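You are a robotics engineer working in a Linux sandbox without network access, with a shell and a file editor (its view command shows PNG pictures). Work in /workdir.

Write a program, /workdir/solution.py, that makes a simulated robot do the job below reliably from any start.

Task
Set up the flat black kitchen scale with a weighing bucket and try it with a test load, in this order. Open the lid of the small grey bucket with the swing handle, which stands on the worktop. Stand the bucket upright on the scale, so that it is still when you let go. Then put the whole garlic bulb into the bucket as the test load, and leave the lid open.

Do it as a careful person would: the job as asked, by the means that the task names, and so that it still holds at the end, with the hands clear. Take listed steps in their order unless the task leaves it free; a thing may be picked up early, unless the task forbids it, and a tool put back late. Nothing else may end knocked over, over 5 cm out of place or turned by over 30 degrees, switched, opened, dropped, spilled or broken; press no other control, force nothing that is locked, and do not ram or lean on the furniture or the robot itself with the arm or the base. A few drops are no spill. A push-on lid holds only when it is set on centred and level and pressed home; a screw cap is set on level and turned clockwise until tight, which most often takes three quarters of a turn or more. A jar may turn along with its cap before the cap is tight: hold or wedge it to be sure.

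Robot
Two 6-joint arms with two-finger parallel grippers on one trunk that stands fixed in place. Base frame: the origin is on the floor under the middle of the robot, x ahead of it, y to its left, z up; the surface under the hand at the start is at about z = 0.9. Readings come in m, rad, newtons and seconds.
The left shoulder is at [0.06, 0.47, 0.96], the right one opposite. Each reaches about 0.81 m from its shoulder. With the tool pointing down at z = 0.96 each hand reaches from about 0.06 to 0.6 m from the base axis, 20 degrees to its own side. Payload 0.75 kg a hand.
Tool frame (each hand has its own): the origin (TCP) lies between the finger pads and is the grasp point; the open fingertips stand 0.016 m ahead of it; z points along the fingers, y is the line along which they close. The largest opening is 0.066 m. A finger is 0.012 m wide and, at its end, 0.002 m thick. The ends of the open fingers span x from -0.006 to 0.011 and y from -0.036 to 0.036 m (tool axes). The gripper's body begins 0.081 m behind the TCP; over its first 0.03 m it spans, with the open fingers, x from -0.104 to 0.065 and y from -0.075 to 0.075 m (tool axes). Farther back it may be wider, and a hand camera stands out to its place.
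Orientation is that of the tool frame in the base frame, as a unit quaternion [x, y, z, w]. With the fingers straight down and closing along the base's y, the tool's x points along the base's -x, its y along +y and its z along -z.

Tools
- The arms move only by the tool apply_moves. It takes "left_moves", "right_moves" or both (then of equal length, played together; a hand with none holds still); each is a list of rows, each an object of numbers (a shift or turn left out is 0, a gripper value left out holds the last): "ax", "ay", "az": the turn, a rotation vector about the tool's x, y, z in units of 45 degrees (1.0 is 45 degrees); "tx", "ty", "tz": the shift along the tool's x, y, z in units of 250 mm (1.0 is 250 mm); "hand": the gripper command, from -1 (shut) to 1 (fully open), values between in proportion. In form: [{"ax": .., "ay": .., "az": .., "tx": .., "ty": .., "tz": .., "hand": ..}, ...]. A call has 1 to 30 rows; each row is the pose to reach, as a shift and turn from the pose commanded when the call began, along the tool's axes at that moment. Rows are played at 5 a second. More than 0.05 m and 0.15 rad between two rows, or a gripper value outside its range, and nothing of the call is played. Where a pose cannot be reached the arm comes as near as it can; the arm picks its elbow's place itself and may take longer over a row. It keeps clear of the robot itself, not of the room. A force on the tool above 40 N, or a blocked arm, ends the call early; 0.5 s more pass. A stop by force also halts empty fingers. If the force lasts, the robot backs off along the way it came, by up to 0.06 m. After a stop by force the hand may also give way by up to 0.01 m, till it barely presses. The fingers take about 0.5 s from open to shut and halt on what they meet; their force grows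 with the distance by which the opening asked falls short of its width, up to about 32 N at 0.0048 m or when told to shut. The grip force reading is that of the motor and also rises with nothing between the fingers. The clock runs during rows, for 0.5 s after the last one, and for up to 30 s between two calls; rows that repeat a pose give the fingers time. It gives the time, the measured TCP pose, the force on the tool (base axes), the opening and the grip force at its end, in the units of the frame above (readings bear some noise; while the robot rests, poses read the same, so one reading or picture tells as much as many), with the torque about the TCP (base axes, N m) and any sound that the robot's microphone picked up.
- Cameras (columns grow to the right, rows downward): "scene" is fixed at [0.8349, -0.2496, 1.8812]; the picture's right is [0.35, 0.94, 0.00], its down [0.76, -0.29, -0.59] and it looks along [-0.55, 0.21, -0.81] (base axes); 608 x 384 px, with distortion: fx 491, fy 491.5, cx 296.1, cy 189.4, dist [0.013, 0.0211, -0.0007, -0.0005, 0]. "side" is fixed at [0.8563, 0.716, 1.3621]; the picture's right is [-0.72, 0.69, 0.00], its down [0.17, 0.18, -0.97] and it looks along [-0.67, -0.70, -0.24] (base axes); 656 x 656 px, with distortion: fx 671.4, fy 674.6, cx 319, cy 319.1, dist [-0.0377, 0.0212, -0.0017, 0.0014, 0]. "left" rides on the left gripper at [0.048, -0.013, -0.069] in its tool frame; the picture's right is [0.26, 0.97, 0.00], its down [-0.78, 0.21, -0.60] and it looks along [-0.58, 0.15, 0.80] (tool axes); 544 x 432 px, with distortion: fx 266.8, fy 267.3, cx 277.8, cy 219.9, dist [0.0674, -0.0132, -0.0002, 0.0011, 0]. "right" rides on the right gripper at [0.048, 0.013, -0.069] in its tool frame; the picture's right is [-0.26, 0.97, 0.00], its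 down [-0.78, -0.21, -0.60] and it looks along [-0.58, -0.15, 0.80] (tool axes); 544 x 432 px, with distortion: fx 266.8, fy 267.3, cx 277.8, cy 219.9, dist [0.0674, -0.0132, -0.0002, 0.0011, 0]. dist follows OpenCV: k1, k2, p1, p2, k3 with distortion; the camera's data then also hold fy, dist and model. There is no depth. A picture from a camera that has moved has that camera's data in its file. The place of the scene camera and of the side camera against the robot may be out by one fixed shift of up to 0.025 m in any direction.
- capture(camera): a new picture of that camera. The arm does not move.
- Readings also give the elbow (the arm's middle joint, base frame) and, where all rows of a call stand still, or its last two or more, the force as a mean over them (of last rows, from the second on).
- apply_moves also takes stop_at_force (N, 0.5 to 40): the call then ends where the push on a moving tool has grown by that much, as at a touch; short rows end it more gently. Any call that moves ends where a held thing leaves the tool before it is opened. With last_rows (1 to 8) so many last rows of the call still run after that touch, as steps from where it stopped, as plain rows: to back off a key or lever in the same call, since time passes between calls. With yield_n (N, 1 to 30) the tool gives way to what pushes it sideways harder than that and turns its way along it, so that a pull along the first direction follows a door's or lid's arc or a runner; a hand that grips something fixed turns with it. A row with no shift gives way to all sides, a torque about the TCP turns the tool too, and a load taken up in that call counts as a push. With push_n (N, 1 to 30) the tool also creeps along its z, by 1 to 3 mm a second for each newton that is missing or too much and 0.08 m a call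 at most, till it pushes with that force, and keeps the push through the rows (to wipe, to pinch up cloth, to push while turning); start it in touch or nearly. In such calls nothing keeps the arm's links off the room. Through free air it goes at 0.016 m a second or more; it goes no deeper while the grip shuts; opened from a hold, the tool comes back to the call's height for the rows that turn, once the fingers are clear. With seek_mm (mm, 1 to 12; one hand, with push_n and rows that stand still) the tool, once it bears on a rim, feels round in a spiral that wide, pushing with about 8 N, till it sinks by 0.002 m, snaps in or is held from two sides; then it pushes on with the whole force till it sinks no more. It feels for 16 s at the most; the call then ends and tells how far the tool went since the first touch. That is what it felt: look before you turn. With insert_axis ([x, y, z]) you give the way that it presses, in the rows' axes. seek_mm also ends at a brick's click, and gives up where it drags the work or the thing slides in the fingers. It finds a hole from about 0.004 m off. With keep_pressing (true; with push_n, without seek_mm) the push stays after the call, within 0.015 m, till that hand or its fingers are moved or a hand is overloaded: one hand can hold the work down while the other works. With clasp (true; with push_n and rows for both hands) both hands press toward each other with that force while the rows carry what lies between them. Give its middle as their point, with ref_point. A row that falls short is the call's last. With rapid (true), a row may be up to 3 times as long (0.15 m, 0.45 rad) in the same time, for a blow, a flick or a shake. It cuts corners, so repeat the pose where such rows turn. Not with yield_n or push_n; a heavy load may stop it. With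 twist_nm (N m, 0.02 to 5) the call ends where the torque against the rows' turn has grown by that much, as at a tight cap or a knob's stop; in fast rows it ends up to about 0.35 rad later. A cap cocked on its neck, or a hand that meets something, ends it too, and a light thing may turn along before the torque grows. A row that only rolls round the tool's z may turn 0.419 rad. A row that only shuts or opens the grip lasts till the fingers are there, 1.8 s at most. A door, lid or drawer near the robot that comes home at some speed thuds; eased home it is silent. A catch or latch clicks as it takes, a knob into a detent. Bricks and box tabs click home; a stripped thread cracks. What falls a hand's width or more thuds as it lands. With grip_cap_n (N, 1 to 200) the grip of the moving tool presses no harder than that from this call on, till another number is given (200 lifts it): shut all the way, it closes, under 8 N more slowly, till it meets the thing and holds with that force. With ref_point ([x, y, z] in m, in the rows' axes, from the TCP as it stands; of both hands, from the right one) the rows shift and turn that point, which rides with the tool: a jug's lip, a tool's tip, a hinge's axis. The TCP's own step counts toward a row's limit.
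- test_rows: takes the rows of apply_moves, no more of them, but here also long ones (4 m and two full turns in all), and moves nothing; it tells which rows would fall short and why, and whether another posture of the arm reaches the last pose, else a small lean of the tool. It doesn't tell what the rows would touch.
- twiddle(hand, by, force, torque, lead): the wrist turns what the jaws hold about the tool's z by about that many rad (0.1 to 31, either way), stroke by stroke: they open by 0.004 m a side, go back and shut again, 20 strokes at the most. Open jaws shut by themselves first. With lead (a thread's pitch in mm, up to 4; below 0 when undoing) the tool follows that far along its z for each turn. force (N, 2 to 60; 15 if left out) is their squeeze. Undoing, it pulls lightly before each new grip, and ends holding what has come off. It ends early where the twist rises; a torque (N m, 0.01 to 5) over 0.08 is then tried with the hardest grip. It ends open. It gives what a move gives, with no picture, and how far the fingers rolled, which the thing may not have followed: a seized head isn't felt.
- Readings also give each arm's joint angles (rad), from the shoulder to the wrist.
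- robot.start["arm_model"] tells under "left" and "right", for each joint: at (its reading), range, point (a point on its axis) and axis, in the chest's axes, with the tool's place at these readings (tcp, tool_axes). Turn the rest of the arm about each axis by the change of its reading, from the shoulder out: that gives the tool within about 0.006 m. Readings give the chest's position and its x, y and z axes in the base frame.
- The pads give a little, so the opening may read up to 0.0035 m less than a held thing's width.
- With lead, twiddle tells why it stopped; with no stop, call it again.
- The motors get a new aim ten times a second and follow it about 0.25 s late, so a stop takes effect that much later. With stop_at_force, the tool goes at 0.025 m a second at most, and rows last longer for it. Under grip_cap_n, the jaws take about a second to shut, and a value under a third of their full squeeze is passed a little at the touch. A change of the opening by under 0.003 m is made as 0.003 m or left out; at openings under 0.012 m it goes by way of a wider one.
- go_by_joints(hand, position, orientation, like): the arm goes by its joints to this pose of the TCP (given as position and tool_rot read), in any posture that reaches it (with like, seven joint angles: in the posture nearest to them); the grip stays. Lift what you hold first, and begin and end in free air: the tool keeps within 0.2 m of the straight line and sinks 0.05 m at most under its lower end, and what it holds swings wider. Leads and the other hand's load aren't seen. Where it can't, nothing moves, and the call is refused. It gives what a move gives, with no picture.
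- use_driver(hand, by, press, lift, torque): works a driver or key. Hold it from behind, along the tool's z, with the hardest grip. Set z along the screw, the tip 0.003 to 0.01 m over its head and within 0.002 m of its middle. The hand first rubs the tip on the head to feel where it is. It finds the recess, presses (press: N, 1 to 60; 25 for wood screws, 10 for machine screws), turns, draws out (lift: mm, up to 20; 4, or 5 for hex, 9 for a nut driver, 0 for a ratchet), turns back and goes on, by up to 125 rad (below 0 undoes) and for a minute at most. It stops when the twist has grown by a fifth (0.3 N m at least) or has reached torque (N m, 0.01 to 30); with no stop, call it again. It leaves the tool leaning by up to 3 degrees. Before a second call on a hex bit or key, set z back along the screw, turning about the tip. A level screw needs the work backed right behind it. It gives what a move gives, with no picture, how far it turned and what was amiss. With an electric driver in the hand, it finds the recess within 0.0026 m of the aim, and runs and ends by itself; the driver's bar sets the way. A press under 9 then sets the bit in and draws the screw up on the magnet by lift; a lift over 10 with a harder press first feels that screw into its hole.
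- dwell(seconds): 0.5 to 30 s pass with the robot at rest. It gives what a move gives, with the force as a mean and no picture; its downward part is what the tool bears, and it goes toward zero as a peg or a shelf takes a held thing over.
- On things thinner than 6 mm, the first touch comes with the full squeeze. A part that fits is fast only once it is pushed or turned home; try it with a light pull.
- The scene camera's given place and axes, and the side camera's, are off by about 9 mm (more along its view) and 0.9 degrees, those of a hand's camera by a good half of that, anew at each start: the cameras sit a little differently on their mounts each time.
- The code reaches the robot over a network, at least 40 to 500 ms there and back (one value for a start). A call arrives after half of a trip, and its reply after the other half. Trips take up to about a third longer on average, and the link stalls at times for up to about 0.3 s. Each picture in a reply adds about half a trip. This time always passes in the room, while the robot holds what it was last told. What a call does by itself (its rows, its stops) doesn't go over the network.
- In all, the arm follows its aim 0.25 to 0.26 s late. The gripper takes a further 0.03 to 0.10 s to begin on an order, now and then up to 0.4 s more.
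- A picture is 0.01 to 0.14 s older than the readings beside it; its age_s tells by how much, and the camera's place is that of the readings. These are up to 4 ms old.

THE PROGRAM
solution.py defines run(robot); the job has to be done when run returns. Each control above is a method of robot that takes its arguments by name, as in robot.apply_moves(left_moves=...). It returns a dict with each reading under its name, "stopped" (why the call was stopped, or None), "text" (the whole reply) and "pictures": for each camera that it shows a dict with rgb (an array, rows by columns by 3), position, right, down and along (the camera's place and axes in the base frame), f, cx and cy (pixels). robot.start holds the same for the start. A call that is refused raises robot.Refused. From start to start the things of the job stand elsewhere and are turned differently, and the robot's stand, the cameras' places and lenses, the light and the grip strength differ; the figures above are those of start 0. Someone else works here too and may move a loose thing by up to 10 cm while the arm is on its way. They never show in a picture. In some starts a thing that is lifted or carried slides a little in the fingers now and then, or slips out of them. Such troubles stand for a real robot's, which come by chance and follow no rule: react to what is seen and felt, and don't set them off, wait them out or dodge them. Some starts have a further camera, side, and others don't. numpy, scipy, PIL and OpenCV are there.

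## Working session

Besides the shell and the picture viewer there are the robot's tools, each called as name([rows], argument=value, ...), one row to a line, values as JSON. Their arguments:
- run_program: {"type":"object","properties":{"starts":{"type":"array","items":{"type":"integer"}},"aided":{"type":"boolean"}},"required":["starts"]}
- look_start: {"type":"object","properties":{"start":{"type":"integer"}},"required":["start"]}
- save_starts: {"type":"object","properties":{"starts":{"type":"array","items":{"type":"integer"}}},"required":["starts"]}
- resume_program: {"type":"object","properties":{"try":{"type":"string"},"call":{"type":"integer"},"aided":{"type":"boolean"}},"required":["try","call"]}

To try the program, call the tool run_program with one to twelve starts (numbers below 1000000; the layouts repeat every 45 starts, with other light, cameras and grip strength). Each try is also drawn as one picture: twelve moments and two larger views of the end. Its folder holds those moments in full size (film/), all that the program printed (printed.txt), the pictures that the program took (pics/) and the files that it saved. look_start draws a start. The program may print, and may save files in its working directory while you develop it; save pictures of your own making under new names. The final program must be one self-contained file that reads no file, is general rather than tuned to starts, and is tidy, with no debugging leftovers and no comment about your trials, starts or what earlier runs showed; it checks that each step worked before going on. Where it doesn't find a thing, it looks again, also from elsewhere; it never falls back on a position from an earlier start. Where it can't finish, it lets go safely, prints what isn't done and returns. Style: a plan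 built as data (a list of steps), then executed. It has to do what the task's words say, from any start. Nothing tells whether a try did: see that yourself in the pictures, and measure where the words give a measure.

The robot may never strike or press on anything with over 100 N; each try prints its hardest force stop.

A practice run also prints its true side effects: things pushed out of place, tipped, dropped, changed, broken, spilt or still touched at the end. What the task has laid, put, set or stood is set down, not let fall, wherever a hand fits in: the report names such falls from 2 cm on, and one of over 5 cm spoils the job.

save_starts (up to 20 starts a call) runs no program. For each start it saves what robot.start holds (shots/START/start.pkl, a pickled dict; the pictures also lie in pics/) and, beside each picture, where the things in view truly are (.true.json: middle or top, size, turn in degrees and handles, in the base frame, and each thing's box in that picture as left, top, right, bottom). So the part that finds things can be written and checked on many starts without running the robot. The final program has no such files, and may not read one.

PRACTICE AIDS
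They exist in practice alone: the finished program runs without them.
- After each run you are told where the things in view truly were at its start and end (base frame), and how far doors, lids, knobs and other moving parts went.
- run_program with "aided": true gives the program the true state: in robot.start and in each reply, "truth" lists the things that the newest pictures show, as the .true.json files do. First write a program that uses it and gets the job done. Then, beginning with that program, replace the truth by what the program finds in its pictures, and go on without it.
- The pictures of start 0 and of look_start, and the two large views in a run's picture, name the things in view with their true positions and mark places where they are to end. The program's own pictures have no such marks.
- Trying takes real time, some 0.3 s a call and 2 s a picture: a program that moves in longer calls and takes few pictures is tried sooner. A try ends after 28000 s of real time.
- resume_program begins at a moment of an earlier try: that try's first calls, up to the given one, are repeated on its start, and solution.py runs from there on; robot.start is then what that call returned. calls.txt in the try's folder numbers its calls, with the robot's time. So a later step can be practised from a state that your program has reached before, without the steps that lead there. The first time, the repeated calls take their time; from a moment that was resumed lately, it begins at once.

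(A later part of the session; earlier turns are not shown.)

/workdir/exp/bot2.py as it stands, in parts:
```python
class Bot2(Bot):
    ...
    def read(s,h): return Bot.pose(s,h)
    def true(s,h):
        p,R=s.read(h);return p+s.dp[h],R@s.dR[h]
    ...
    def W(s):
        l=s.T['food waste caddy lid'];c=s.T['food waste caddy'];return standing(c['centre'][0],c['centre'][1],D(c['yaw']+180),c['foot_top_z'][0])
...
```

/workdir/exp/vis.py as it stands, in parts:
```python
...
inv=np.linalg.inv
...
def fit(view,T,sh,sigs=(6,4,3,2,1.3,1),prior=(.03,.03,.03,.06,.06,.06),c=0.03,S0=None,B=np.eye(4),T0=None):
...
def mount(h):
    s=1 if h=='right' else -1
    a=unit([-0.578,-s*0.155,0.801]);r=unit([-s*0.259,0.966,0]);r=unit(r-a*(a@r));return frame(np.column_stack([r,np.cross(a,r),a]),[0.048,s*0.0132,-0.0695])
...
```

```bash
cd /workdir && mkdir -p src && cat > src/a_geom.py <<'EOF'
import cv2
import numpy as np
from numpy.linalg import inv, norm
from scipy.spatial import ConvexHull
from scipy.spatial.transform import Rotation

# ---------------------------------------------------------------- geometry

DEG = np.pi / 180
UP = np.array([0.0, 0.0, 1.0])


def unit(v):
    return np.asarray(v, float) / norm(v)


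def wrap(angle):
    return (angle + np.pi) % (2 * np.pi) - np.pi


def rx(a):
    c, s = np.cos(a), np.sin(a)
    return np.array([[1, 0, 0], [0, c, -s], [0, s, c]])


def ry(a):
    c, s = np.cos(a), np.sin(a)
    return np.array([[c, 0, s], [0, 1, 0], [-s, 0, c]])


def rz(a):
    c, s = np.cos(a), np.sin(a)
    return np.array([[c, -s, 0], [s, c, 0], [0, 0, 1]])


def frame(R=None, p=(0, 0, 0)):
    T = np.eye(4)
    T[:3, 3] = p
    if R is not None:
        T[:3, :3] = R
    return T


def shift(*p):
    return frame(None, p)


def carry(T, points):
    return np.asarray(points, float) @ T[:3, :3].T + T[:3, 3]


def step(x):
    """The frame of six numbers: a shift and a rotation vector."""
    return frame(cv2.Rodrigues(np.array(x[3:], float))[0], x[:3])


def twist(T):
    """The six numbers of a frame."""
    R = T[:3, :3]
    v = np.array([R[2, 1] - R[1, 2], R[0, 2] - R[2, 0], R[1, 0] - R[0, 1]]) / 2
    if np.trace(R) < 0:
        return np.r_[T[:3, 3], Rotation.from_matrix(R).as_rotvec()]
    return np.r_[T[:3, 3], v * np.arctan2(norm(v), (np.trace(R) - 1) / 2) / max(norm(v), 1e-12)]


def blend(A, B, t):
    return A @ step(twist(inv(A) @ B) * t)


def standing(x, y, yaw, z):
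    return frame(rz(yaw), (x, y, z))


def heading(v):
    return np.arctan2(v[1], v[0])


def lean(T):
    return np.arccos(np.clip(T[2, 2], -1, 1))


def tool(azimuth, tilt, roll=0.0):
    """Fingers leaning by tilt from straight down toward azimuth, rolled about their own axis."""
    return rz(azimuth) @ ry(np.pi - tilt) @ rz(roll)


# ---------------------------------------------------------------- the arms' build

HANDS = ("left", "right")
SHOULDER = {"left": np.array([0.06, 0.47, 0.96]), "right": np.array([0.06, -0.47, 0.96])}
SENSE = {"left": -1, "right": 1}
UPPER_ARM, FOREARM, WRIST_TO_TCP, ELBOW_SET = 0.30585, 0.3, 0.1997, 0.196
LOW = np.array([-3.054, -1.815, 0.035, -3.054, -1.8326, -3.054])
HIGH = np.array([3.054, 1.2217, 3.1067, 3.054, 2.199, 3.054])
OPEN = 0.066


def links(hand, q):
    """Elbow, wrist and tool frame at the joint angles q."""
    s = SENSE[hand]
    R = rz(s * q[0])
    elbow = SHOULDER[hand] + UPPER_ARM * (R @ ry(q[1] + ELBOW_SET))[:, 2]
    R = R @ ry(q[1] + q[2])
    wrist = elbow + FOREARM * R[:, 2]
    R = R @ rz(s * q[3]) @ ry(q[4]) @ rz(s * q[5])
    return elbow, wrist, frame(R, wrist + WRIST_TO_TCP * R[:, 2])


def forward(hand, q):
    return links(hand, q)[2]


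def inverse(hand, T):
    """Joint angles for the tool frame T, or None where it is out of reach."""
    w = T[:3, 3] - WRIST_TO_TCP * T[:3, 2] - SHOULDER[hand]
    bend = (w @ w - UPPER_ARM ** 2 - FOREARM ** 2) / (2 * UPPER_ARM * FOREARM)
    if abs(bend) > 1:
        return None
    s, bend = SENSE[hand], np.arccos(bend)
    rise = np.arctan2(np.hypot(w[0], w[1]), w[2])
    rise -= np.arctan2(FOREARM * np.sin(bend), UPPER_ARM + FOREARM * np.cos(bend))
    M = (rz(heading(w)) @ ry(rise + bend)).T @ T[:3, :3]
    return np.array([s * heading(w), rise - ELBOW_SET, bend + ELBOW_SET, s * heading(M[:, 2]),
                     np.arccos(np.clip(M[2, 2], -1, 1)), s * np.arctan2(M[2, 1], -M[2, 0])])


def slack(q):
    """How far the joints are from their limits, a stretched elbow and a straight wrist (rad)."""
    return -1.0 if q is None else min((q - LOW).min(), (HIGH - q).min(), q[2] - 0.45, q[4] - 0.1)

EOF
cat > src/b_vision.py <<'EOF'

# ---------------------------------------------------------------- fitting outlines to pictures

BINS = 12


class View:
    """A picture with its lens, ready for fitting outlines."""

    def __init__(self, picture):
        self.rgb = np.ascontiguousarray(picture["rgb"])
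        self.focal = np.array([picture["f"], picture.get("fy", picture["f"])])
        self.centre = np.array([picture["cx"], picture["cy"]])
        self.dist = np.array(picture.get("dist", np.zeros(5)), float)
        self.tone = np.log(self.rgb.astype(np.float32).mean(2) + 25)
        self.soft = cv2.GaussianBlur(self.tone, (0, 0), 0.7)
        self.free = np.ones(self.tone.shape, np.uint8)
        self.maps = {}

    def pixels(self, P):
        xy = np.clip(P[..., :2] / np.maximum(P[..., 2:], 0.005), -1.6, 1.6)
        x, y = xy[..., 0], xy[..., 1]
        r = x * x + y * y
        k1, k2, p1, p2, k3 = self.dist
        g = 1 + r * (k1 + r * (k2 + r * k3))
        bent = [x * g + 2 * p1 * x * y + p2 * (r + 2 * x * x), y * g + p1 * (r + 2 * y * y) + 2 * p2 * x * y]
        return np.stack(bent, -1) * self.focal + self.centre

    def cell(self, px):
        rows, cols = self.tone.shape
        i = np.round(px).astype(int)
        return np.clip(i[..., 1], 0, rows - 1), np.clip(i[..., 0], 0, cols - 1)

    def usable(self, px, border=3):
        last = np.array(self.tone.shape[::-1]) - 1
        return ((px > border) & (px < last - border)).all(-1) & (self.free[self.cell(px)] > 0)

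    def cover(self, P):
        """Leaves out what the convex body with the corners P (camera frame) hides."""
        hull = cv2.convexHull((P[:, :2] / np.maximum(P[:, 2:], 0.004)).astype(np.float32))[:, 0]
        rim = np.vstack([np.linspace(a, b, 30) for a, b in zip(hull, np.roll(hull, -1, 0))])
        rim = np.round(self.pixels(np.c_[rim, np.ones(len(rim))])).astype(np.int32)
        cv2.fillPoly(self.free, [rim], 0)
        cv2.polylines(self.free, [rim], True, 0, 8)

    def edges_across(self, px, normal, reach, sign, faint):
        """Places and strengths of the edges that each normal crosses within reach pixels."""
        d = np.arange(-reach - 1, reach + 1.01, 0.5)
        line = px[:, None] + d[None, :, None] * normal[:, None]
        beside = np.array([-1.5, 0, 1.5])[None, None, :, None] * (normal[:, ::-1] * [-1, 1])[:, None, None]
        at = (line[:, :, None] + beside).reshape(len(px), -1, 2).astype(np.float32)
        tone = cv2.remap(self.soft, at[..., 0], at[..., 1], cv2.INTER_LINEAR, borderMode=cv2.BORDER_REPLICATE)
        tone = tone.reshape(len(px), len(d), 3).mean(2)
        rise = (tone[:, 2:] - tone[:, :-2]) * self.usable(line[:, 1:-1], 1)
        rise = np.where(sign[:, None] == 0, np.abs(rise), np.maximum(rise * sign[:, None], 0))
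        before, here, after = rise[:, :-2], rise[:, 1:-1], rise[:, 2:]
        peak = (here >= before) & (here > after)
        place = d[2:-2] + 0.25 * peak * (before - after) / np.minimum(before - 2 * here + after, -1e-9)
        return place, peak * here ** 2 / (here ** 2 + faint ** 2)

    def edge_maps(self, spread):
        """For each direction, how much an edge that runs that way stands out within spread pixels."""
        if spread not in self.maps:
            tone = cv2.GaussianBlur(self.tone, (0, 0), 1.1)
            gx, gy = cv2.Sobel(tone, -1, 1, 0) / 8, cv2.Sobel(tone, -1, 0, 1) / 8
            power, way = gx * gx + gy * gy, np.arctan2(gy, gx)
            power = power / (power + 0.016 ** 2) * self.free
            disc = cv2.getStructuringElement(cv2.MORPH_ELLIPSE, (2 * spread + 1,) * 2)
            maps = [cv2.dilate(power * np.cos(way - np.pi * i / BINS) ** 12, disc) for i in range(BINS)]
            maps = np.array([cv2.GaussianBlur(m, (0, 0), 0.5 * spread + 0.3) for m in maps])
            self.maps[spread] = maps - 0.6 * maps.mean(0)
        return self.maps[spread]

    def colour(self):
        """Colour without brightness, against the picture's own grey."""
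        if "colour" not in self.maps:
            c = np.log(cv2.GaussianBlur(self.rgb, (0, 0), 1.5).astype(np.float32) + 15)
            c -= c.mean(2, keepdims=True)
            self.maps["colour"] = c - np.median(c.reshape(-1, 3)[::7], axis=0)
        return self.maps["colour"]

    def plain(self):
        """How even and grey each place is, from 0 to 1."""
        if "plain" not in self.maps:
            tone = cv2.GaussianBlur(self.tone, (0, 0), 1.3)
            rough = cv2.blur(np.hypot(cv2.Sobel(tone, -1, 1, 0), cv2.Sobel(tone, -1, 0, 1)) / 8, (3, 3))
            self.maps["plain"] = np.exp(-(rough / 0.03) ** 2 - (norm(self.colour(), axis=2) / 0.2) ** 2)
        return self.maps["plain"]


class Shape:
    """A thing as convex parts. sign: 1 for a part darker than what is around it, 0 for either way.
    shortest: shorter edges of the part are left out. faces: points on its plain grey faces."""

    def __init__(self, parts, sign=0, shortest=0.0, faces=None):
        self.parts, self.faces = parts, faces
        self.corners = np.vstack(parts)
        self.sign = np.broadcast_to(sign, len(parts))
        self.shortest = np.broadcast_to(shortest, len(parts))
        planes = [ConvexHull(part).equations for part in parts]
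        self.planes = [p[np.unique(np.round(p, 3), axis=0, return_index=True)[1]] for p in planes]

    def points(self, marks, ahead=0.0):
        """Marks are rows of: first corner, second corner, share of the way between them, part."""
        a, b = self.corners[marks[:, 0].astype(int)], self.corners[marks[:, 1].astype(int)]
        return a + (b - a) * (marks[:, 2:3] + ahead)

    def hides(self, part, eye, P, inset=0.0007):
        planes = self.planes[part]
        rate = (P - eye) @ planes[:, :3].T
        t = -(planes[:, :3] @ eye + planes[:, 3] + inset) / np.where(np.abs(rate) < 1e-9, 1e-9, rate)
        return np.where(rate < 0, t, 0).max(1) < np.minimum(np.where(rate >= 0, t, 1).min(1), 1)

    def outline(self, view, T, gap=5):
        """Marks along the parts' outlines that no other part hides; T is the thing in the camera frame."""
        marks, first = [np.zeros((0, 4))], 0
        for k, part in enumerate(self.parts):
            P = carry(T, part)
            if P[:, 2].min() > 0.008:
                xy = (P[:, :2] / P[:, 2:]).astype(np.float32)
                hull = cv2.convexHull(xy, returnPoints=False)[:, 0]
                hull = np.r_[hull, hull[0]]
                run = np.r_[0, np.cumsum(norm(np.diff(xy[hull], axis=0), axis=1))] * view.focal[0]
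                at = np.arange(gap / 2, min(run[-1], 4000), gap)
                j = np.searchsorted(run, at) - 1
                a, b, share = hull[j], hull[j + 1], (at - run[j]) / (run[j + 1] - run[j])
                share = share * P[a, 2] / (share * P[a, 2] + (1 - share) * P[b, 2])
                long = norm(part[a] - part[b], axis=1) >= self.shortest[k]
                marks.append(np.c_[a + first, b + first, share, np.full(len(j), k)][long])
            first += len(part)
        marks, eye = np.vstack(marks), inv(T)[:3, 3]
        for k in range(len(self.parts)):
            marks = marks[~self.hides(k, eye, self.points(marks)) | (marks[:, 3] == k)]
        return marks


class Fit:
    """Draws a shape's outline onto a picture's edges, from the guess T and held by the belief
    (mean, covariance). quality: the share of the outline that lies on edges; count: its marks in view;
    weight: what the picture alone says about the pose, and seen: the pose that it alone gives."""

    def __init__(self, view, shape, T, belief, blurs=(6, 4, 3, 2, 1.3, 1), faint=0.03, marks=None):
        self.T, self.quality, self.count, self.score = T, 0.0, 0, 0.0
        hold = inv(belief[1])
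        for blur in blurs:
            used = shape.outline(view, T) if marks is None else marks
            used = used[view.usable(view.pixels(carry(T, shape.points(used))))]
            if len(used) < 10:
                return
            P = shape.points(used)
            px = view.pixels(carry(T, P))
            along = view.pixels(carry(T, shape.points(used, 0.01))) - px
            normal = along[:, ::-1] * [1, -1] / (norm(along, axis=1, keepdims=True) + 1e-12)
            sign = shape.sign[used[:, 3].astype(int)]
            place, strength = view.edges_across(px, normal, np.ceil(2.5 * blur + 1), sign, faint)
            moved = np.array([view.pixels(carry(T @ step(e * 1e-5), P)) for e in np.eye(6)])
            J = ((moved - px) * normal).sum(2).T / 1e-5
            x, off = np.zeros(6), twist(inv(belief[0]) @ T)
            for _ in range(6):
                pull = strength * np.exp(-0.5 * ((place - (J @ x)[:, None]) / blur) ** 2)
                total = pull.sum(1)
                miss = (pull * place).sum(1) / (total + 1e-9) - J @ x
                w = total / (total + 0.3) / (4 * blur * blur)
                weight, drift = J.T @ (J * w[:, None]), J.T @ (w * miss)
                change = np.linalg.solve(weight + hold, drift - hold @ (x + off))
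                x, drift = x + change, drift - weight @ change
            T = T @ step(x)
        self.T, self.quality, self.count, self.weight = T, pull.max(1).mean(), len(used), weight
        self.seen = T @ step(np.linalg.solve(weight + np.diag([1e3] * 3 + [30] * 3), drift))
        self.strain = (x + off) @ hold @ (x + off)
        self.score = self.quality * self.count / (self.count + 30) - 0.002 * self.strain


def rate(view, shape, anchor, poses, spread, n=90):
    """How well the outline that the shape has at anchor lies on edges at each of many like poses."""
    marks = shape.outline(view, anchor, gap=2)
    if len(marks) < 10:
        return np.zeros(len(poses))
    marks = marks[np.linspace(0, len(marks) - 1, n).astype(int)]
    P = np.vstack([shape.points(marks), shape.points(marks, 0.02)])
    if shape.faces is not None:
        eye = inv(anchor)[:3, 3]
        hidden = np.any([shape.hides(k, eye, shape.faces, 0.002) for k in range(len(shape.parts))], 0)
        P = np.vstack([P, shape.faces[~hidden]])
    px = view.pixels(P @ poses[:, :3, :3].transpose(0, 2, 1) + poses[:, None, :3, 3])
    rim, along, faces = px[:, :n], px[:, n:2 * n] - px[:, :n], px[:, 2 * n:]
    way = np.round((np.arctan2(along[..., 1], along[..., 0]) / np.pi + 0.5) * BINS).astype(int) % BINS
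    ok = view.usable(rim)
    score = (view.edge_maps(spread)[(way, *view.cell(rim))] * ok).sum(1) / (0.7 * ok.sum(1) + 0.3 * n)
    ok = view.usable(faces)
    return score * ((view.plain()[view.cell(faces)] * ok).sum(1) + 1) / (ok.sum(1) + 2)


def best_few(poses, scores, keep, apart, turned):
    best = []
    for T in poses[np.argsort(-scores)[:600]]:
        if len(best) < keep and all(norm(T[:3, 3] - B[:3, 3]) > apart or norm(T[:3, 0] - B[:3, 0]) > turned
                                    for B in best):
            best.append(T)
    return best


def search(view, shape, belief, keep=4):
    """The best fit among poses drawn from a belief."""
    mean, cov = belief
    draws = np.random.default_rng(0).normal(size=(2500, 6)) @ np.linalg.cholesky(cov).T * 1.2
    poses = np.tile(np.eye(4), (len(draws), 1, 1))
    poses[:, :3, :3], poses[:, :3, 3] = Rotation.from_rotvec(draws[:, 3:]).as_matrix(), draws[:, :3]
    poses = mean @ poses
    guesses = [mean] + best_few(poses, rate(view, shape, mean, poses, 4), keep, 0.008, 0.1)
    return max((Fit(view, shape, T, belief) for T in guesses), key=lambda fit: fit.score)


def sweep(view, eye, shape, centre, span, yaws, z, keep=6):
    """Poses in the camera frame where a thing might stand at height z, within span of centre."""
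    C = inv(eye)
    far = norm(carry(C, [*centre, z]))
    gap = max(0.008, 5 * far / view.focal[0])
    spread = int(np.clip(round(0.55 * gap * view.focal[0] / far), 2, 7))
    grid = np.meshgrid(*[c + np.arange(-s, s + 1e-6, gap) for c, s in zip(centre, span)])
    grid = np.stack(grid, -1).reshape(-1, 2)
    poses, scores = [], []
    for yaw in yaws:
        places = np.tile(standing(0, 0, yaw, z), (len(grid), 1, 1))
        places[:, :2, 3] = grid
        poses.append(C @ places)
        scores.append(rate(view, shape, C @ standing(*centre, yaw, z), poses[-1], spread))
    return best_few(np.vstack(poses), np.concatenate(scores), keep, 0.025, 0.5)


def spread_of(*sigmas):
    return np.diag(np.square(sigmas))


# ---------------------------------------------------------------- the fingers in their camera

FINGER = np.array([[-0.0187, 0.0053, -0.04], [0.0007, 0, 0.0155], [0.0105, 0, 0.0155],
                   [0.0105, 0.002, 0.0155], [0.0223, 0.0243, -0.04]])
FINGER_ROOT = np.array([[-0.019, 0.004, -0.045], [0.027, 0.004, -0.045], [0.025, 0.012, -0.03],
                        [0.027, 0.03, -0.045], [-0.024, 0.007, -0.06], [-0.019, 0.03, -0.06]])
FINGER_MARKS = np.array([[5 * k + i, 5 * k + i + 1, share, k] for k in (0, 1)
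                         for i, shares in ((0, np.linspace(0, 0.95, 24)), (1, np.linspace(0.2, 0.8, 8)),
                                           (3, np.linspace(0.03, 0.7, 24))) for share in shares])


def both_fingers(corners, width):
    one = corners + [0, width / 2, 0]
    return [one, one * [1, -1, 1]]


def find_mount(view, hand, width):
    """Where the hand's camera sits in the tool frame, from the fingers' edges in its picture."""
    s = SENSE[hand]
    along, right = unit([-0.578, -s * 0.155, 0.801]), unit([-s * 0.259, 0.966, 0])
    right = unit(right - along * (along @ right))
    drawn = frame(np.column_stack([right, np.cross(along, right), along]), [0.049, s * 0.0132, -0.0695])
    fingers = Shape([carry(inv(drawn), f) for f in both_fingers(FINGER, width)], sign=[1, -1])
    loose = spread_of(0.004, 0.004, 0.008, 0.007, 0.007, 0.007)
    fits = [Fit(view, fingers, shift(0, 0, z), (shift(0, 0, z), loose), (20, 14, 10, 7, 5, 3, 2, 1.3, 1),
                0.12, FINGER_MARKS) for z in (0, -0.008, 0.008)]
    return drawn @ inv(max(fits, key=lambda fit: fit.quality).T)

EOF
cat > src/c_things.py <<'EOF'

# ---------------------------------------------------------------- the things

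WORKTOP = 0.9


def ring(a, b, r, z, n=6):
    """Corners of a level rectangle of half sides a and b, rounded by r."""
    t = np.linspace(0, np.pi / 2, n)
    return np.vstack([np.c_[sx * (a - r) + r * np.cos(t + k * np.pi / 2), sy * (b - r) + r * np.sin(t + k * np.pi / 2),
                            np.full(n, z)] for k, (sx, sy) in enumerate([(1, 1), (-1, 1), (-1, -1), (1, -1)])])


def block(xs, ys, zs):
    return np.array([[x, y, z] for x in xs for y in ys for z in zs], float)


# The bucket's frame: origin under its middle, x along the lid's hinge, y toward the lid's tab.
RIM, LID_TOP, HINGE, PIVOT = 0.158, 0.1714, np.array([0, -0.07, 0.159]), np.array([0, 0, 0.13])
LID_OPEN, HANDLE_DOWN, HANDLE_LENGTH = 108 * DEG, 94 * DEG, 0.1023


def lid_frame(angle):
    return frame(rx(angle), HINGE) @ shift(*-HINGE)


def handle_frame(angle):
    """z runs from the pivot to the crossbar; the angle counts from upright toward the hinge."""
    return frame(rx(angle), PIVOT)


def bucket_shape(lid=0.0, handle=HANDLE_DOWN):
    """Parts: wall, rim, lid, tab, the handle's two arms and crossbar and, with the lid up, the mouth."""
    wall = np.vstack([ring(0.0644, 0.0514, 0.0336, 0.001), ring(0.0761, 0.0634, 0.0341, 0.1488)])
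    rim = np.vstack([ring(0.083, 0.07, 0.0404, z) for z in (0.1488, RIM)])
    slab = np.vstack([ring(0.0841 - d, 0.0711 - d, 0.04 - d, z) for d, z in (
        (0.0041, 0.1598), (0.0012, 0.161), (0, 0.1639), (0, 0.1673), (0.0012, 0.1702), (0.0041, LID_TOP))])
    tab = np.vstack([block((-0.0336, 0.0336), (0.068, 0.0759), (0.1607, 0.1677)),
                     block((-0.0336, 0.0336), (0.0779,), (0.1627, 0.1657))])
    strips = [block((s * 0.0902, s * 0.094), (-0.0061, 0.0061), (-0.0047, 0.09)) for s in (-1, 1)]
    strips.append(block((-0.08, 0.08), (-0.0061, 0.0061), (0.1004, 0.1042)))
    parts = [wall, rim] + [carry(lid_frame(lid), p) for p in (slab, tab)]
    parts += [carry(handle_frame(handle), p) for p in strips]
    top = np.vstack([ring(0.06, 0.048, 0.03, LID_TOP, 2), ring(0.03, 0.02, 0.01, LID_TOP, 1)])
    faces = np.vstack([carry(lid_frame(lid), top), ring(0.067, 0.054, 0.034, 0.035, 3),
                       ring(0.071, 0.058, 0.034, 0.08, 3)])
    sign, shortest = [0, 0, 0, 0, 1, 1, 1, 0], [0, 0, 0, 0, 0.02, 0.02, 0.02, 0]
    if lid > 25 * DEG:
        parts.append(np.vstack([ring(0.074, 0.061, 0.032, RIM + z) for z in (0, 0.0002)]))
    return Shape(parts, sign[:len(parts)], shortest[:len(parts)], faces)

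EOF
cat > src/d_survey.py <<'EOF'

# ---------------------------------------------------------------- one estimate from all pictures

class Shot:
    """A view with its camera's name and what the robot read for that camera's place."""

    def __init__(self, view, camera, read, q=None):
        self.view, self.camera, self.read, self.q = view, camera, read, q


class Survey:
    """Least squares over all fits: the things' places, and how far the cameras and the arms' joints,
    feet and hands truly are from what is read. A thing gets a new key each time it may have moved."""

    def __init__(self):
        self.x, self.sigma, self.anchor, self.mount, self.sights = {}, {}, {}, {}, []
        for hand in HANDS:
            self.add(hand, [0.014] * 3 + [0.035] * 3 + [0.003] * 3 + [0.005] * 3 + [0.001] * 3 + [0.004] * 3)
        for camera in ("scene", "side"):
            self.add(camera, [0.018] * 3 + [0.015] * 3)

    def add(self, key, sigma):
        self.x[key], self.sigma[key], self.cov = np.zeros(len(sigma)), np.array(sigma, float), None

    def add_place(self, T, sigma):
        key = len(self.anchor)
        self.anchor[key] = T
        self.add(key, sigma)
        return key

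    def place(self, key):
        return self.anchor[key] @ step(self.x[key])

    def foot(self, hand):
        return shift(*SHOULDER[hand]) @ step(self.x[hand][6:12]) @ shift(*-SHOULDER[hand])

    def true_tool(self, hand, q, read):
        x = self.x[hand]
        return self.foot(hand) @ forward(hand, q + x[:6]) @ inv(forward(hand, q)) @ read @ step(x[12:])

    def joints_for(self, hand, T):
        """The joint readings at which the tool truly is at T, or None."""
        q = inverse(hand, inv(self.foot(hand)) @ T @ inv(step(self.x[hand][12:])))
        return None if q is None else q - self.x[hand][:6]

    def eye(self, shot):
        if shot.camera in HANDS:
            return self.true_tool(shot.camera, shot.q, shot.read) @ self.mount[shot.camera]
        return shot.read @ step(self.x[shot.camera])

    def slices(self):
        ends = np.cumsum([len(x) for x in self.x.values()])
        return {key: slice(end - len(x), end) for (key, x), end in zip(self.x.items(), ends)}

    def linearise(self, shot, key, about):
        """The thing's pose in the camera against about, and its slopes by all unknowns."""
        def miss():
            return twist(inv(self.eye(shot) @ about) @ self.place(key))
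        here, at = miss(), self.slices()
        J = np.zeros((6, sum(len(x) for x in self.x.values())))
        for name in (shot.camera, key):
            for i in range(len(self.x[name])):
                self.x[name][i] += 1e-5
                J[:, at[name].start + i] = (miss() - here) / 1e-5
                self.x[name][i] -= 1e-5
        return here, J

    def note(self, shot, key, fit):
        floor = spread_of(*[0.0007] * 3, *[0.003] * 3)
        weight = fit.weight @ inv(np.eye(6) + floor @ fit.weight)
        self.sights.append((Shot(None, shot.camera, shot.read, shot.q), key, fit.seen, weight))
        self.solve()

    def solve(self):
        hold = 1 / np.concatenate(list(self.sigma.values())) ** 2
        start = np.concatenate(list(self.x.values()))
        lines = [(*self.linearise(shot, key, seen), weight) for shot, key, seen, weight in self.sights]
        change = np.zeros(len(start))
        for turn in range(6):
            H, g = np.diag(hold), hold * start
            for miss, J, weight in lines:
                left = miss + J @ change
                trust = 1 / (1 + left @ weight @ left / 20) if turn else 1
                H, g = H + trust * J.T @ weight @ J, g + trust * J.T @ weight @ miss
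            change = -np.linalg.solve(H, g)
        for key, at in self.slices().items():
            self.x[key] = start[at] + change[at]
        self.cov = inv(H)

    def belief(self, shot, key):
        """Mean and covariance of the thing's pose in the shot's camera frame."""
        if self.cov is None:
            self.solve()
        mean = inv(self.eye(shot)) @ self.place(key)
        J = self.linearise(shot, key, mean)[1]
        return mean, J @ self.cov @ J.T + spread_of(*[0.001] * 3, *[0.004] * 3)

EOF
cat > tools/lib2.py <<'EOF'
import json,glob,sys,pickle,time,os
for _f in sorted(glob.glob('/workdir/src/[a-e]_*.py')): exec(compile(open(_f).read(),_f,'exec'))
np.set_printoptions(precision=4,suppress=True,linewidth=170)
def shot(s):
    d=pickle.load(open(f'/workdir/shots/{s}/start.pkl','rb'));T={}
    for f in glob.glob(f'/workdir/shots/{s}/pics/*.true.json'):
        for t in json.load(open(f))['things']: T.setdefault(t['name'],t)
    return d,T
def loadpic(f):
    p=json.load(open(f[:-4]+'.json'));p['rgb']=cv2.imread(f)[:,:,::-1].copy();return p
def tile(ims,cols,out='/workdir/view/a.png'):
    ims=list(ims)
    while len(ims)%cols: ims.append(np.zeros_like(ims[0]))
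    cv2.imwrite(out,np.vstack([np.hstack(ims[i:i+cols]) for i in range(0,len(ims),cols)]))
def draw(view,T,sh,k=1,im=None,col=(0,255,0),gap=3):
    if im is None: im=cv2.resize(view.rgb[:,:,::-1],None,fx=k,fy=k,interpolation=cv2.INTER_CUBIC)
    px=view.pixels(carry(T,sh.points(sh.outline(view,T,gap=gap))));px=px[view.usable(px)]
    for p in px: cv2.circle(im,tuple(np.round((p+0.5)*k-0.5).astype(int)),1 if k>1 else 0,col,-1)
    return im,px
def cropto(im,px,k,size=400):
    c=(px.min(0)+px.max(0))/2*k;r=(px.max(0)-px.min(0)).max()*0.6*k
    M=np.array([[1,0,r-c[0]],[0,1,r-c[1]]])*size/(2*r);return cv2.warpAffine(im,M,(size,size),flags=cv2.INTER_AREA)
EOF
cat > tools/t_survey.py <<'EOF'
exec(open('/workdir/tools/lib2.py').read())
B=bucket_shape()
for run in sys.argv[1:]:
    F=pickle.load(open(run+'/fixes.pkl','rb'));S=Survey();W=F[0]['W'];key=S.add_place(W@step([.01,-.01,0,0,0,.05]),[.02,.02,.0005,.002,.002,.1])
    for h in HANDS: S.mount[h]=find_mount(View(loadpic(f'{run}/pics/000_{h}.png')),h,.066)
    t=time.time();out=[]
    for f in F:
        v=View(f['pic']);h=f['h']
        for P in both_fingers(np.vstack([FINGER,FINGER_ROOT]),f['w']): v.cover(carry(inv(S.mount[h]),P))
        s=Shot(v,h,f['read'],f['q']);bel=S.belief(s,key);fit=search(v,B,bel)
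        tip=np.array([0,.07,.16]);e=np.linalg.norm(carry(fit.T,tip)-carry(bel[0],tip))*1000
        out.append('%s q%.2f s%.0f e%.1f'%(h[0],fit.quality,fit.strain,e));S.note(s,key,fit)
    print(run,'%.1fs/view'%((time.time()-t)/len(F)));print(' | '.join(out));print(twist(inv(W)@S.place(key)));[print(h,(S.x[h]*np.r_[[57.3]*6,([1000]*3+[57.3]*3)*2]).round(1)) for h in HANDS]
EOF
python3 tools/t_survey.py runs/009_start9 runs/009_start27 runs/009_start6
```

```text
runs/009_start9 0.4s/view
r q0.64 s3 e25.1 | r q0.70 s5 e7.0 | r q0.57 s1 e4.4 | r q0.67 s1 e1.0 | r q0.72 s2 e2.4 | r q0.66 s1 e0.6 | r q0.77 s0 e0.4 | r q0.78 s0 e0.7 | r q0.70 s0 e0.7 | r q0.68 s0 e0.4 | r q0.62 s9 e3.7 | r q0.64 s1 e0.4 | r q0.72 s1 e0.6 | r q0.68 s0 e0.4 | r q0.73 s0 e0.5 | r q0.74 s0 e0.3 | r q0.60 s1 e1.2 | r q0.67 s1 e1.0 | r q0.72 s1 e0.7 | r q0.65 s1 e0.7 | r q0.71 s0 e0.6 | r q0.60 s1 e0.5 | l q0.79 s1 e15.6 | l q0.78 s4 e6.5 | l q0.78 s1 e2.3 | l q0.78 s1 e1.6 | l q0.80 s1 e1.4 | l q0.77 s2 e1.9 | l q0.81 s1 e0.9 | l q0.81 s1 e0.5 | l q0.79 s0 e0.7 | l q0.69 s1 e0.6 | l q0.75 s1 e0.9 | l q0.67 s1 e0.9 | l q0.82 s1 e1.1 | l q0.80 s2 e0.9 | l q0.75 s0 e0.3 | l q0.75 s0 e0.4 | l q0.87 s0 e0.5 | l q0.81 s0 e0.3 | l q0.76 s1 e0.3 | l q0.77 s0 e0.2 | l q0.68 s0 e0.3 | l q0.74 s0 e0.5
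[-0.0033 -0.0039  0.      0.0002 -0.0006 -0.008 ]
left [-0.3 -0.2 -0.3  1.6  1.4 -1.1  0.4  1.1 -0.1 -0.1  0.2  0.  -2.1  0.1  0.4  0.1 -0.2  0. ]
right [ 0.  -0.  -0.2 -0.6  1.9 -2.2 -0.2 -1.3 -0.9  0.1  0.   0.  -1.9  0.3  0.1 -0.1  0.1 -0. ]
runs/009_start27 0.4s/view
r q0.77 s1 e18.8 | r q0.76 s3 e4.5 | r q0.72 s1 e2.7 | r q0.71 s0 e0.3 | r q0.78 s1 e1.4 | r q0.72 s2 e0.5 | r q0.68 s1 e0.4 | r q0.61 s0 e0.4 | r q0.77 s2 e0.7 | r q0.76 s0 e0.4 | r q0.65 s1 e0.9 | r q0.64 s0 e0.6 | r q0.61 s1 e1.6 | r q0.66 s0 e0.5 | r q0.86 s1 e1.0 | r q0.87 s0 e0.3 | r q0.74 s1 e0.7 | r q0.64 s0 e0.5 | r q0.62 s0 e0.1 | r q0.70 s0 e0.5 | r q0.77 s0 e0.3 | r q0.72 s0 e0.4 | l q0.79 s1 e5.9 | l q0.78 s2 e8.6 | l q0.75 s2 e1.8 | l q0.70 s2 e2.4 | l q0.81 s1 e1.0 | l q0.79 s2 e1.7 | l q0.81 s0 e0.6 | l q0.75 s1 e0.9 | l q0.82 s1 e1.1 | l q0.74 s2 e1.6 | l q0.79 s1 e0.5 | l q0.76 s0 e0.4 | l q0.73 s2 e1.2 | l q0.79 s0 e0.7 | l q0.78 s0 e0.3 | l q0.74 s3 e2.1 | l q0.79 s0 e0.1 | l q0.75 s0 e0.7 | l q0.75 s1 e0.9 | l q0.79 s0 e0.3 | l q0.70 s0 e0.6 | l q0.86 s0 e0.4
[ 0.0012 -0.0014 -0.0001 -0.0002  0.0004  0.0027]
left [-0.5  0.3  0.3  0.7  0.5 -1.1  0.7  1.1  2.7  0.  -0.1  0.1 -2.   0.1  0.2  0.1 -0.2  0. ]
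right [ 0.4 -0.2  0.1 -0.2 -1.4  0.7 -0.5 -0.9 -0.  -0.1  0.1  0.1 -1.9  0.   0.3 -0.2 -0.1  0. ]
runs/009_start6 0.3s/view
r q0.52 s2 e15.9 | r q0.85 s9 e8.6 | r q0.75 s8 e4.5 | r q0.68 s4 e2.9 | r q0.64 s2 e1.9 | r q0.72 s1 e0.7 | r q0.72 s2 e1.7 | r q0.60 s2 e1.9 | r q0.68 s2 e1.4 | r q0.60 s1 e0.8 | r q0.70 s1 e1.2 | r q0.57 s1 e0.5 | r q0.74 s1 e0.9 | r q0.70 s0 e0.5 | r q0.70 s2 e1.4 | r q0.65 s0 e0.6 | r q0.57 s1 e0.8 | r q0.62 s0 e0.5 | r q0.69 s0 e0.2 | r q0.57 s1 e0.8 | r q0.57 s1 e0.2 | r q0.68 s2 e1.6 | l q0.76 s6 e13.4 | l q0.76 s2 e2.2 | l q0.69 s1 e1.8
[ 0.0008  0.0001 -0.0001  0.0004  0.0008  0.0065]
left [ 0.3  0.4  0.1 -1.8  0.8  2.7  0.3 -1.8  2.9  0.1 -0.1 -0.  -1.2  0.3 -0.   0.1  0.  -0. ]
right [ 0.8 -0.1 -0.  -3.1  0.1  2.  -0.5  2.   0.6 -0.2  0.2  0.1 -1.7  0.1  0.2  0.   0.   0. ]
```

```bash
cd /workdir && python3 - <<'EOF'
s=open('src/b_vision.py').read()
s=s.replace("""FINGER = np.array([[-0.0187, 0.0053, -0.04], [0.0007, 0, 0.0155], [0.0105, 0, 0.0155],
                   [0.0105, 0.002, 0.0155], [0.0223, 0.0243, -0.04]])""","""FINGER = np.array([[-0.0207, 0.0053, -0.04], [-0.0013, 0, 0.0155], [0.0085, 0, 0.0155],
                   [0.0085, 0.002, 0.0155], [0.0203, 0.0243, -0.04]])""")
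s=s.replace("""[[-0.019, 0.004, -0.045], [0.027, 0.004, -0.045], [0.025, 0.012, -0.03],
                        [0.027, 0.03, -0.045], [-0.024, 0.007, -0.06], [-0.019, 0.03, -0.06]]""","""[[-0.021, 0.004, -0.045], [0.025, 0.004, -0.045], [0.023, 0.012, -0.03],
                        [0.025, 0.03, -0.045], [-0.026, 0.007, -0.06], [-0.021, 0.03, -0.06]]""")
s=s.replace("[0.049, s * 0.0132","[0.047, s * 0.0132")
open('src/b_vision.py','w').write(s)
EOF
cat > tools/lag.py <<'EOF'
exec(open('/workdir/tools/lib2.py').read())
for run in ['runs/009_start9','runs/009_start27']:
    F=pickle.load(open(run+'/fixes.pkl','rb'));d,_=shot(int(run.split('start')[1]))
    for h in HANDS:
        meas=frame(Rotation.from_quat(d[h+'_tool_rot']).as_matrix(),d[h+'_position']);cmd=frame(tool(0,0),[.3,SHOULDER[h][1],1.16]);print(run,h,twist(inv(cmd)@meas))
        for f in [f for f in F if f['h']==h][:12]:
            cmd=cmd@inv(meas)@forward(h,f['q_aim']);meas=f['read'];qc=inverse(h,cmd);qm=inverse(h,meas)
            if qc is not None: print(((qm-qc)*1000).round(0),'dir',np.sign(f['q']-f['q_from']).astype(int),'xyz',((meas-cmd)[:3,3]*1000).round(0),'F',f['F'],((qm-f['q'])*1000).round(0))
EOF
python3 tools/lag.py
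```

```text
runs/009_start9 left [-0.0006  0.0001  0.0018  0.002   0.004   0.002 ]
[-1. -1. -0. -7.  0. 10.] dir [ 1  1  1 -1 -1 -1] xyz [1. 0. 1.] F [0.8, 3.4, 1.7] [-1. -1. -0.  4.  1. -3.]
[  4.  20.   2. -11.  -2.   7.] dir [-1 -1  1  1 -1  1] xyz [ 1. -3. -8.] F [3.5, -8.2, 1.2] [ 0. -1.  1. -3. -3.  6.]
[ 5. 22. -3. -6. -3. -1.] dir [-1 -1  1  1  1 -1] xyz [ 2. -3. -7.] F [6.3, -9.0, 0.9] [ 1. -0.  0.  0. -3. -1.]
[ 3.  1.  4. -4.  3.  9.] dir [ 1  1 -1 -1  1 -1] xyz [-1. -0. -2.] F [-7.4, 10.6, -10.8] [-0.  2. -2.  1.  1.  2.]
[ 2.  3. -1.  6.  2. -9.] dir [-1  1 -1 -1  1  1] xyz [-1. -2. -2.] F [-14.1, 14.6, -14.8] [-1.  0.  2.  3. -1.  1.]
[ 5. 32. -2. -6. -9. -3.] dir [-1 -1  1  1  1  1] xyz [  6.  -6. -14.] F [15.3, -13.1, 10.9] [ 0. -2.  4. -1. -5.  0.]
[ -4.  -5.  18.   2. -11. -10.] dir [ 1  1 -1 -1  1  1] xyz [ 1.  1. -3.] F [-16.0, 16.8, -15.8] [ 1.  0. -1. -0.  0.  1.]
[ -0.  25. -11. -14.  16.   9.] dir [-1 -1  1  1 -1  1] xyz [ 1. -4. -7.] F [10.6, -8.1, 1.0] [-2.  0. -0. -4.  3.  3.]
[ 4. 22. -1. -4.  3.  5.] dir [ 1 -1  1 -1  1  1] xyz [ 0. -3. -8.] F [4.8, -8.7, 0.5] [ 0.  0.  0. -2.  1.  2.]
[ 2.  4. -0. -5.  0. -8.] dir [ 1  1 -1  1  1  1] xyz [ 0. -1. -1.] F [-3.6, 21.9, -13.6] [-1.  1. -3. -1.  2.  1.]
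[ 6. 36. -5.  1.  3.  7.] dir [-1 -1  1 -1 -1 -1] xyz [ -1.  -8. -16.] F [4.4, -20.9, 9.7] [ 0. -1. -1.  1. -0.  2.]
[ 4. 25.  2. -5. -1.  1.] dir [-1 -1  1  1 -1 -1] xyz [  3.  -3. -12.] F [11.8, -8.2, 5.2] [-1. -1. -0. -2.  1.  1.]
runs/009_start9 right [-0.0006  0.0003  0.0019 -0.002   0.008   0.004 ]
[ -7.   9. -10.   2.   5.   3.] dir [ 1  1  1 -1 -1 -1] xyz [4. 1. 0.] F [0.6, 0.5, 6.4] [-0. -0.  1. -1.  1.  0.]
[-2. 21. -1. -8. -0.  1.] dir [-1 -1  1  1 -1  1] xyz [ 2.  2. -6.] F [1.2, 11.2, 2.6] [-2.  1. -0.  1. -2. -1.]
[  3.   5.   2. -13.  -1.   6.] dir [-1  1 -1  1  1 -1] xyz [ 2.  0. -5.] F [-13.3, -6.4, -9.0] [-0. -1.  3.  1.  0. -1.]
[ -4.  30. -10.   2.  10.  -1.] dir [ 1 -1  1 -1 -1  1] xyz [  5.   5. -10.] F [8.9, 8.7, 9.3] [-2.  1. -1.  3. -0. -2.]
[ 3. 20. -3. -5. -4. -4.] dir [-1 -1  1  1  1  1] xyz [ 3.  1. -6.] F [12.0, 3.5, 1.7] [-0.  0. -1. -2.  2.  3.]
[-3.  9. -4. -0.  8.  9.] dir [ 1  1 -1 -1  1 -1] xyz [ 2. -1. -3.] F [-13.8, -14.3, -18.6] [-0. -0. -0.  2. -0.  1.]
[-2. 34. -7. -6.  9.  1.] dir [-1 -1  1  1 -1 -1] xyz [  6.   2. -14.] F [12.2, 8.8, 7.9] [-0. -0.  0.  1.  2.  0.]
[ 2. 30. -9. -7.  4. -3.] dir [-1 -1  1  1 -1  1] xyz [ 5.  2. -8.] F [11.8, 4.9, 3.8] [-0.  1. -1. -0.  1.  1.]
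[ 2.  3.  6. -2. -4.  8.] dir [-1  1 -1 -1  1 -1] xyz [-0.  1. -3.] F [-16.4, -0.3, -4.7] [ 0.  1. -1.  0.  1.  0.]
[-4. 35.  2. -1.  6. -2.] dir [ 1 -1 -1 -1 -1  1] xyz [  6.   2. -18.] F [4.5, 0.6, -2.3] [-1. -1.  1. -1. -0.  1.]Traceback (most recent call last):
  File "/workdir/tools/lag.py", line 8, in <module>
    if qc is not None: print(((qm-qc)*1000).round(0),'dir',np.sign(f['q']-f['q_from']).astype(int),'xyz',((meas-cmd)[:3,3]*1000).round(0),'F',f['F'],((qm-f['q'])*1000).round(0))
                               ~~^~~
TypeError: unsupported operand type(s) for -: 'NoneType' and 'float'
```

```bash
cd /workdir && cat > tools/lag.py <<'EOF'
exec(open('/workdir/tools/lib2.py').read())
def loads(h,q):
    e,w,T=links(h,q);s=SENSE[h];R1=rz(s*q[0]);R3=R1@ry(q[1]+q[2]);R4=R3@rz(s*q[3]);c=carry(T,[-.005,0,-.125]);S=SHOULDER[h]
    t=lambda p,a,L:sum(np.cross(x-p,[0,0,-9.81*m])@a for x,m in L)
    L=[(c,.9),(w,.6),((e+w)/2,.7),((S+e)/2,1.1)]
    return np.array([0,t(S,R1[:,1],L),t(e,R1[:,1],L[:3]),t(w,s*R3[:,2],L[:1]),t(w,R4[:,1],L[:1]),0])
for run in ['runs/009_start9','runs/009_start27','runs/009_start6']:
    F=pickle.load(open(run+'/fixes.pkl','rb'));d,_=shot(int(run.split('start')[1]))
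    for h in HANDS:
        meas=frame(Rotation.from_quat(d[h+'_tool_rot']).as_matrix(),d[h+'_position']);cmd=frame(tool(0,0),[.3,SHOULDER[h][1],1.16]);X=[]
        for f in [f for f in F if f['h']==h]:
            cmd=cmd@inv(meas)@forward(h,f['q_aim']);meas=f['read'];qc=inverse(h,cmd);qm=inverse(h,meas)
            if qc is not None and qm is not None and qm[2]>.55: X.append((qm-qc,np.tanh((f['q']-f['q_from'])/.05),loads(h,qm)))
        if len(X)<8: continue
        E,Dr,Tq=map(np.array,zip(*X));print(run,h,len(X))
        for j in range(6):
            A=np.c_[np.ones(len(X)),Dr[:,j],Tq[:,j],Dr[:,j]*np.abs(Tq[:,j])];x=np.linalg.solve(A.T@A+np.eye(4)*.05,A.T@E[:,j]);print('   ',j,(x*1000).round(1),'res',(1000*(E[:,j]-A@x).std()).round(1),'tau',Tq[:,j].min().round(1),Tq[:,j].max().round(1))
EOF
python3 tools/lag.py
```

```text
runs/009_start9 left 21
    0 [ 1.9 -1.9  0.   0. ] res 2.3 tau 0.0 0.0
    1 [-2.  -6.4  2.3 -1.4] res 4.1 tau 4.3 10.3
    2 [-11.2 -11.8   2.    1.2] res 5.1 tau 5.2 5.9
    3 [-4.4 -1.2 -3.5 -6. ] res 4.1 tau -0.6 0.4
    4 [ 1.7 -5.4 -5.2 10.1] res 4.6 tau -0.1 0.5
    5 [ 2.4 -3.6  0.   0. ] res 4.8 tau 0.0 0.0
runs/009_start9 right 20
    0 [-1.2 -3.   0.   0. ] res 2.1 tau 0.0 0.0
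    1 [ 2.2 -7.2  2.3 -1.2] res 5.4 tau 3.1 9.9
    2 [-21.5  12.8   3.7  -3.4] res 4.2 tau 4.9 5.9
    3 [-4.3 -2.8  5.  -1.6] res 2.9 tau -0.6 0.5
    4 [ 1.1 -4.   7.8  1.9] res 4.0 tau -0.4 0.5
    5 [ 2.2 -3.8  0.   0. ] res 3.6 tau 0.0 0.0
runs/009_start27 left 20
    0 [ 0.4 -1.5  0.   0. ] res 2.7 tau 0.0 0.0
    1 [ -4.6 -13.2   2.8  -0.6] res 2.6 tau 5.8 12.9
    2 [-19.2   9.4   4.   -2.9] res 6.2 tau 5.0 5.9
    3 [ -8.5  -1.3  -3.6 -10. ] res 4.6 tau -0.6 0.4
    4 [ 0.8 -3.3  1.1  4.5] res 4.4 tau -0.3 0.5
    5 [ 1.7 -5.3  0.   0. ] res 6.1 tau 0.0 0.0
runs/009_start27 right 22
    0 [ 1.9 -1.9  0.   0. ] res 1.9 tau 0.0 0.0
    1 [ 1.8 -9.   1.7 -0.8] res 2.5 tau 1.5 10.4
    2 [ 7.9 -4.1 -0.5 -0.3] res 3.7 tau 4.9 6.0
    3 [-3.4 -0.3  1.9 -5.3] res 3.9 tau -0.6 0.5
    4 [-0.9 -4.9  4.6  6. ] res 2.8 tau -0.2 0.4
    5 [-1.2 -5.2  0.   0. ] res 4.4 tau 0.0 0.0
runs/009_start6 right 21
    0 [ 2.9 -1.2  0.   0. ] res 2.5 tau 0.0 0.0
    1 [-5.7 -8.2  3.  -1.5] res 4.2 tau 2.2 9.7
    2 [-16.9  -3.7   4.   -1. ] res 3.1 tau 4.7 5.9
    3 [-1.9  0.4  5.3 -6.8] res 2.1 tau -0.6 0.5
    4 [ 1.7 -1.8  2.3 -7.2] res 3.2 tau -0.2 0.5
    5 [-1.5 -4.4  0.   0. ] res 3.7 tau 0.0 0.0
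```

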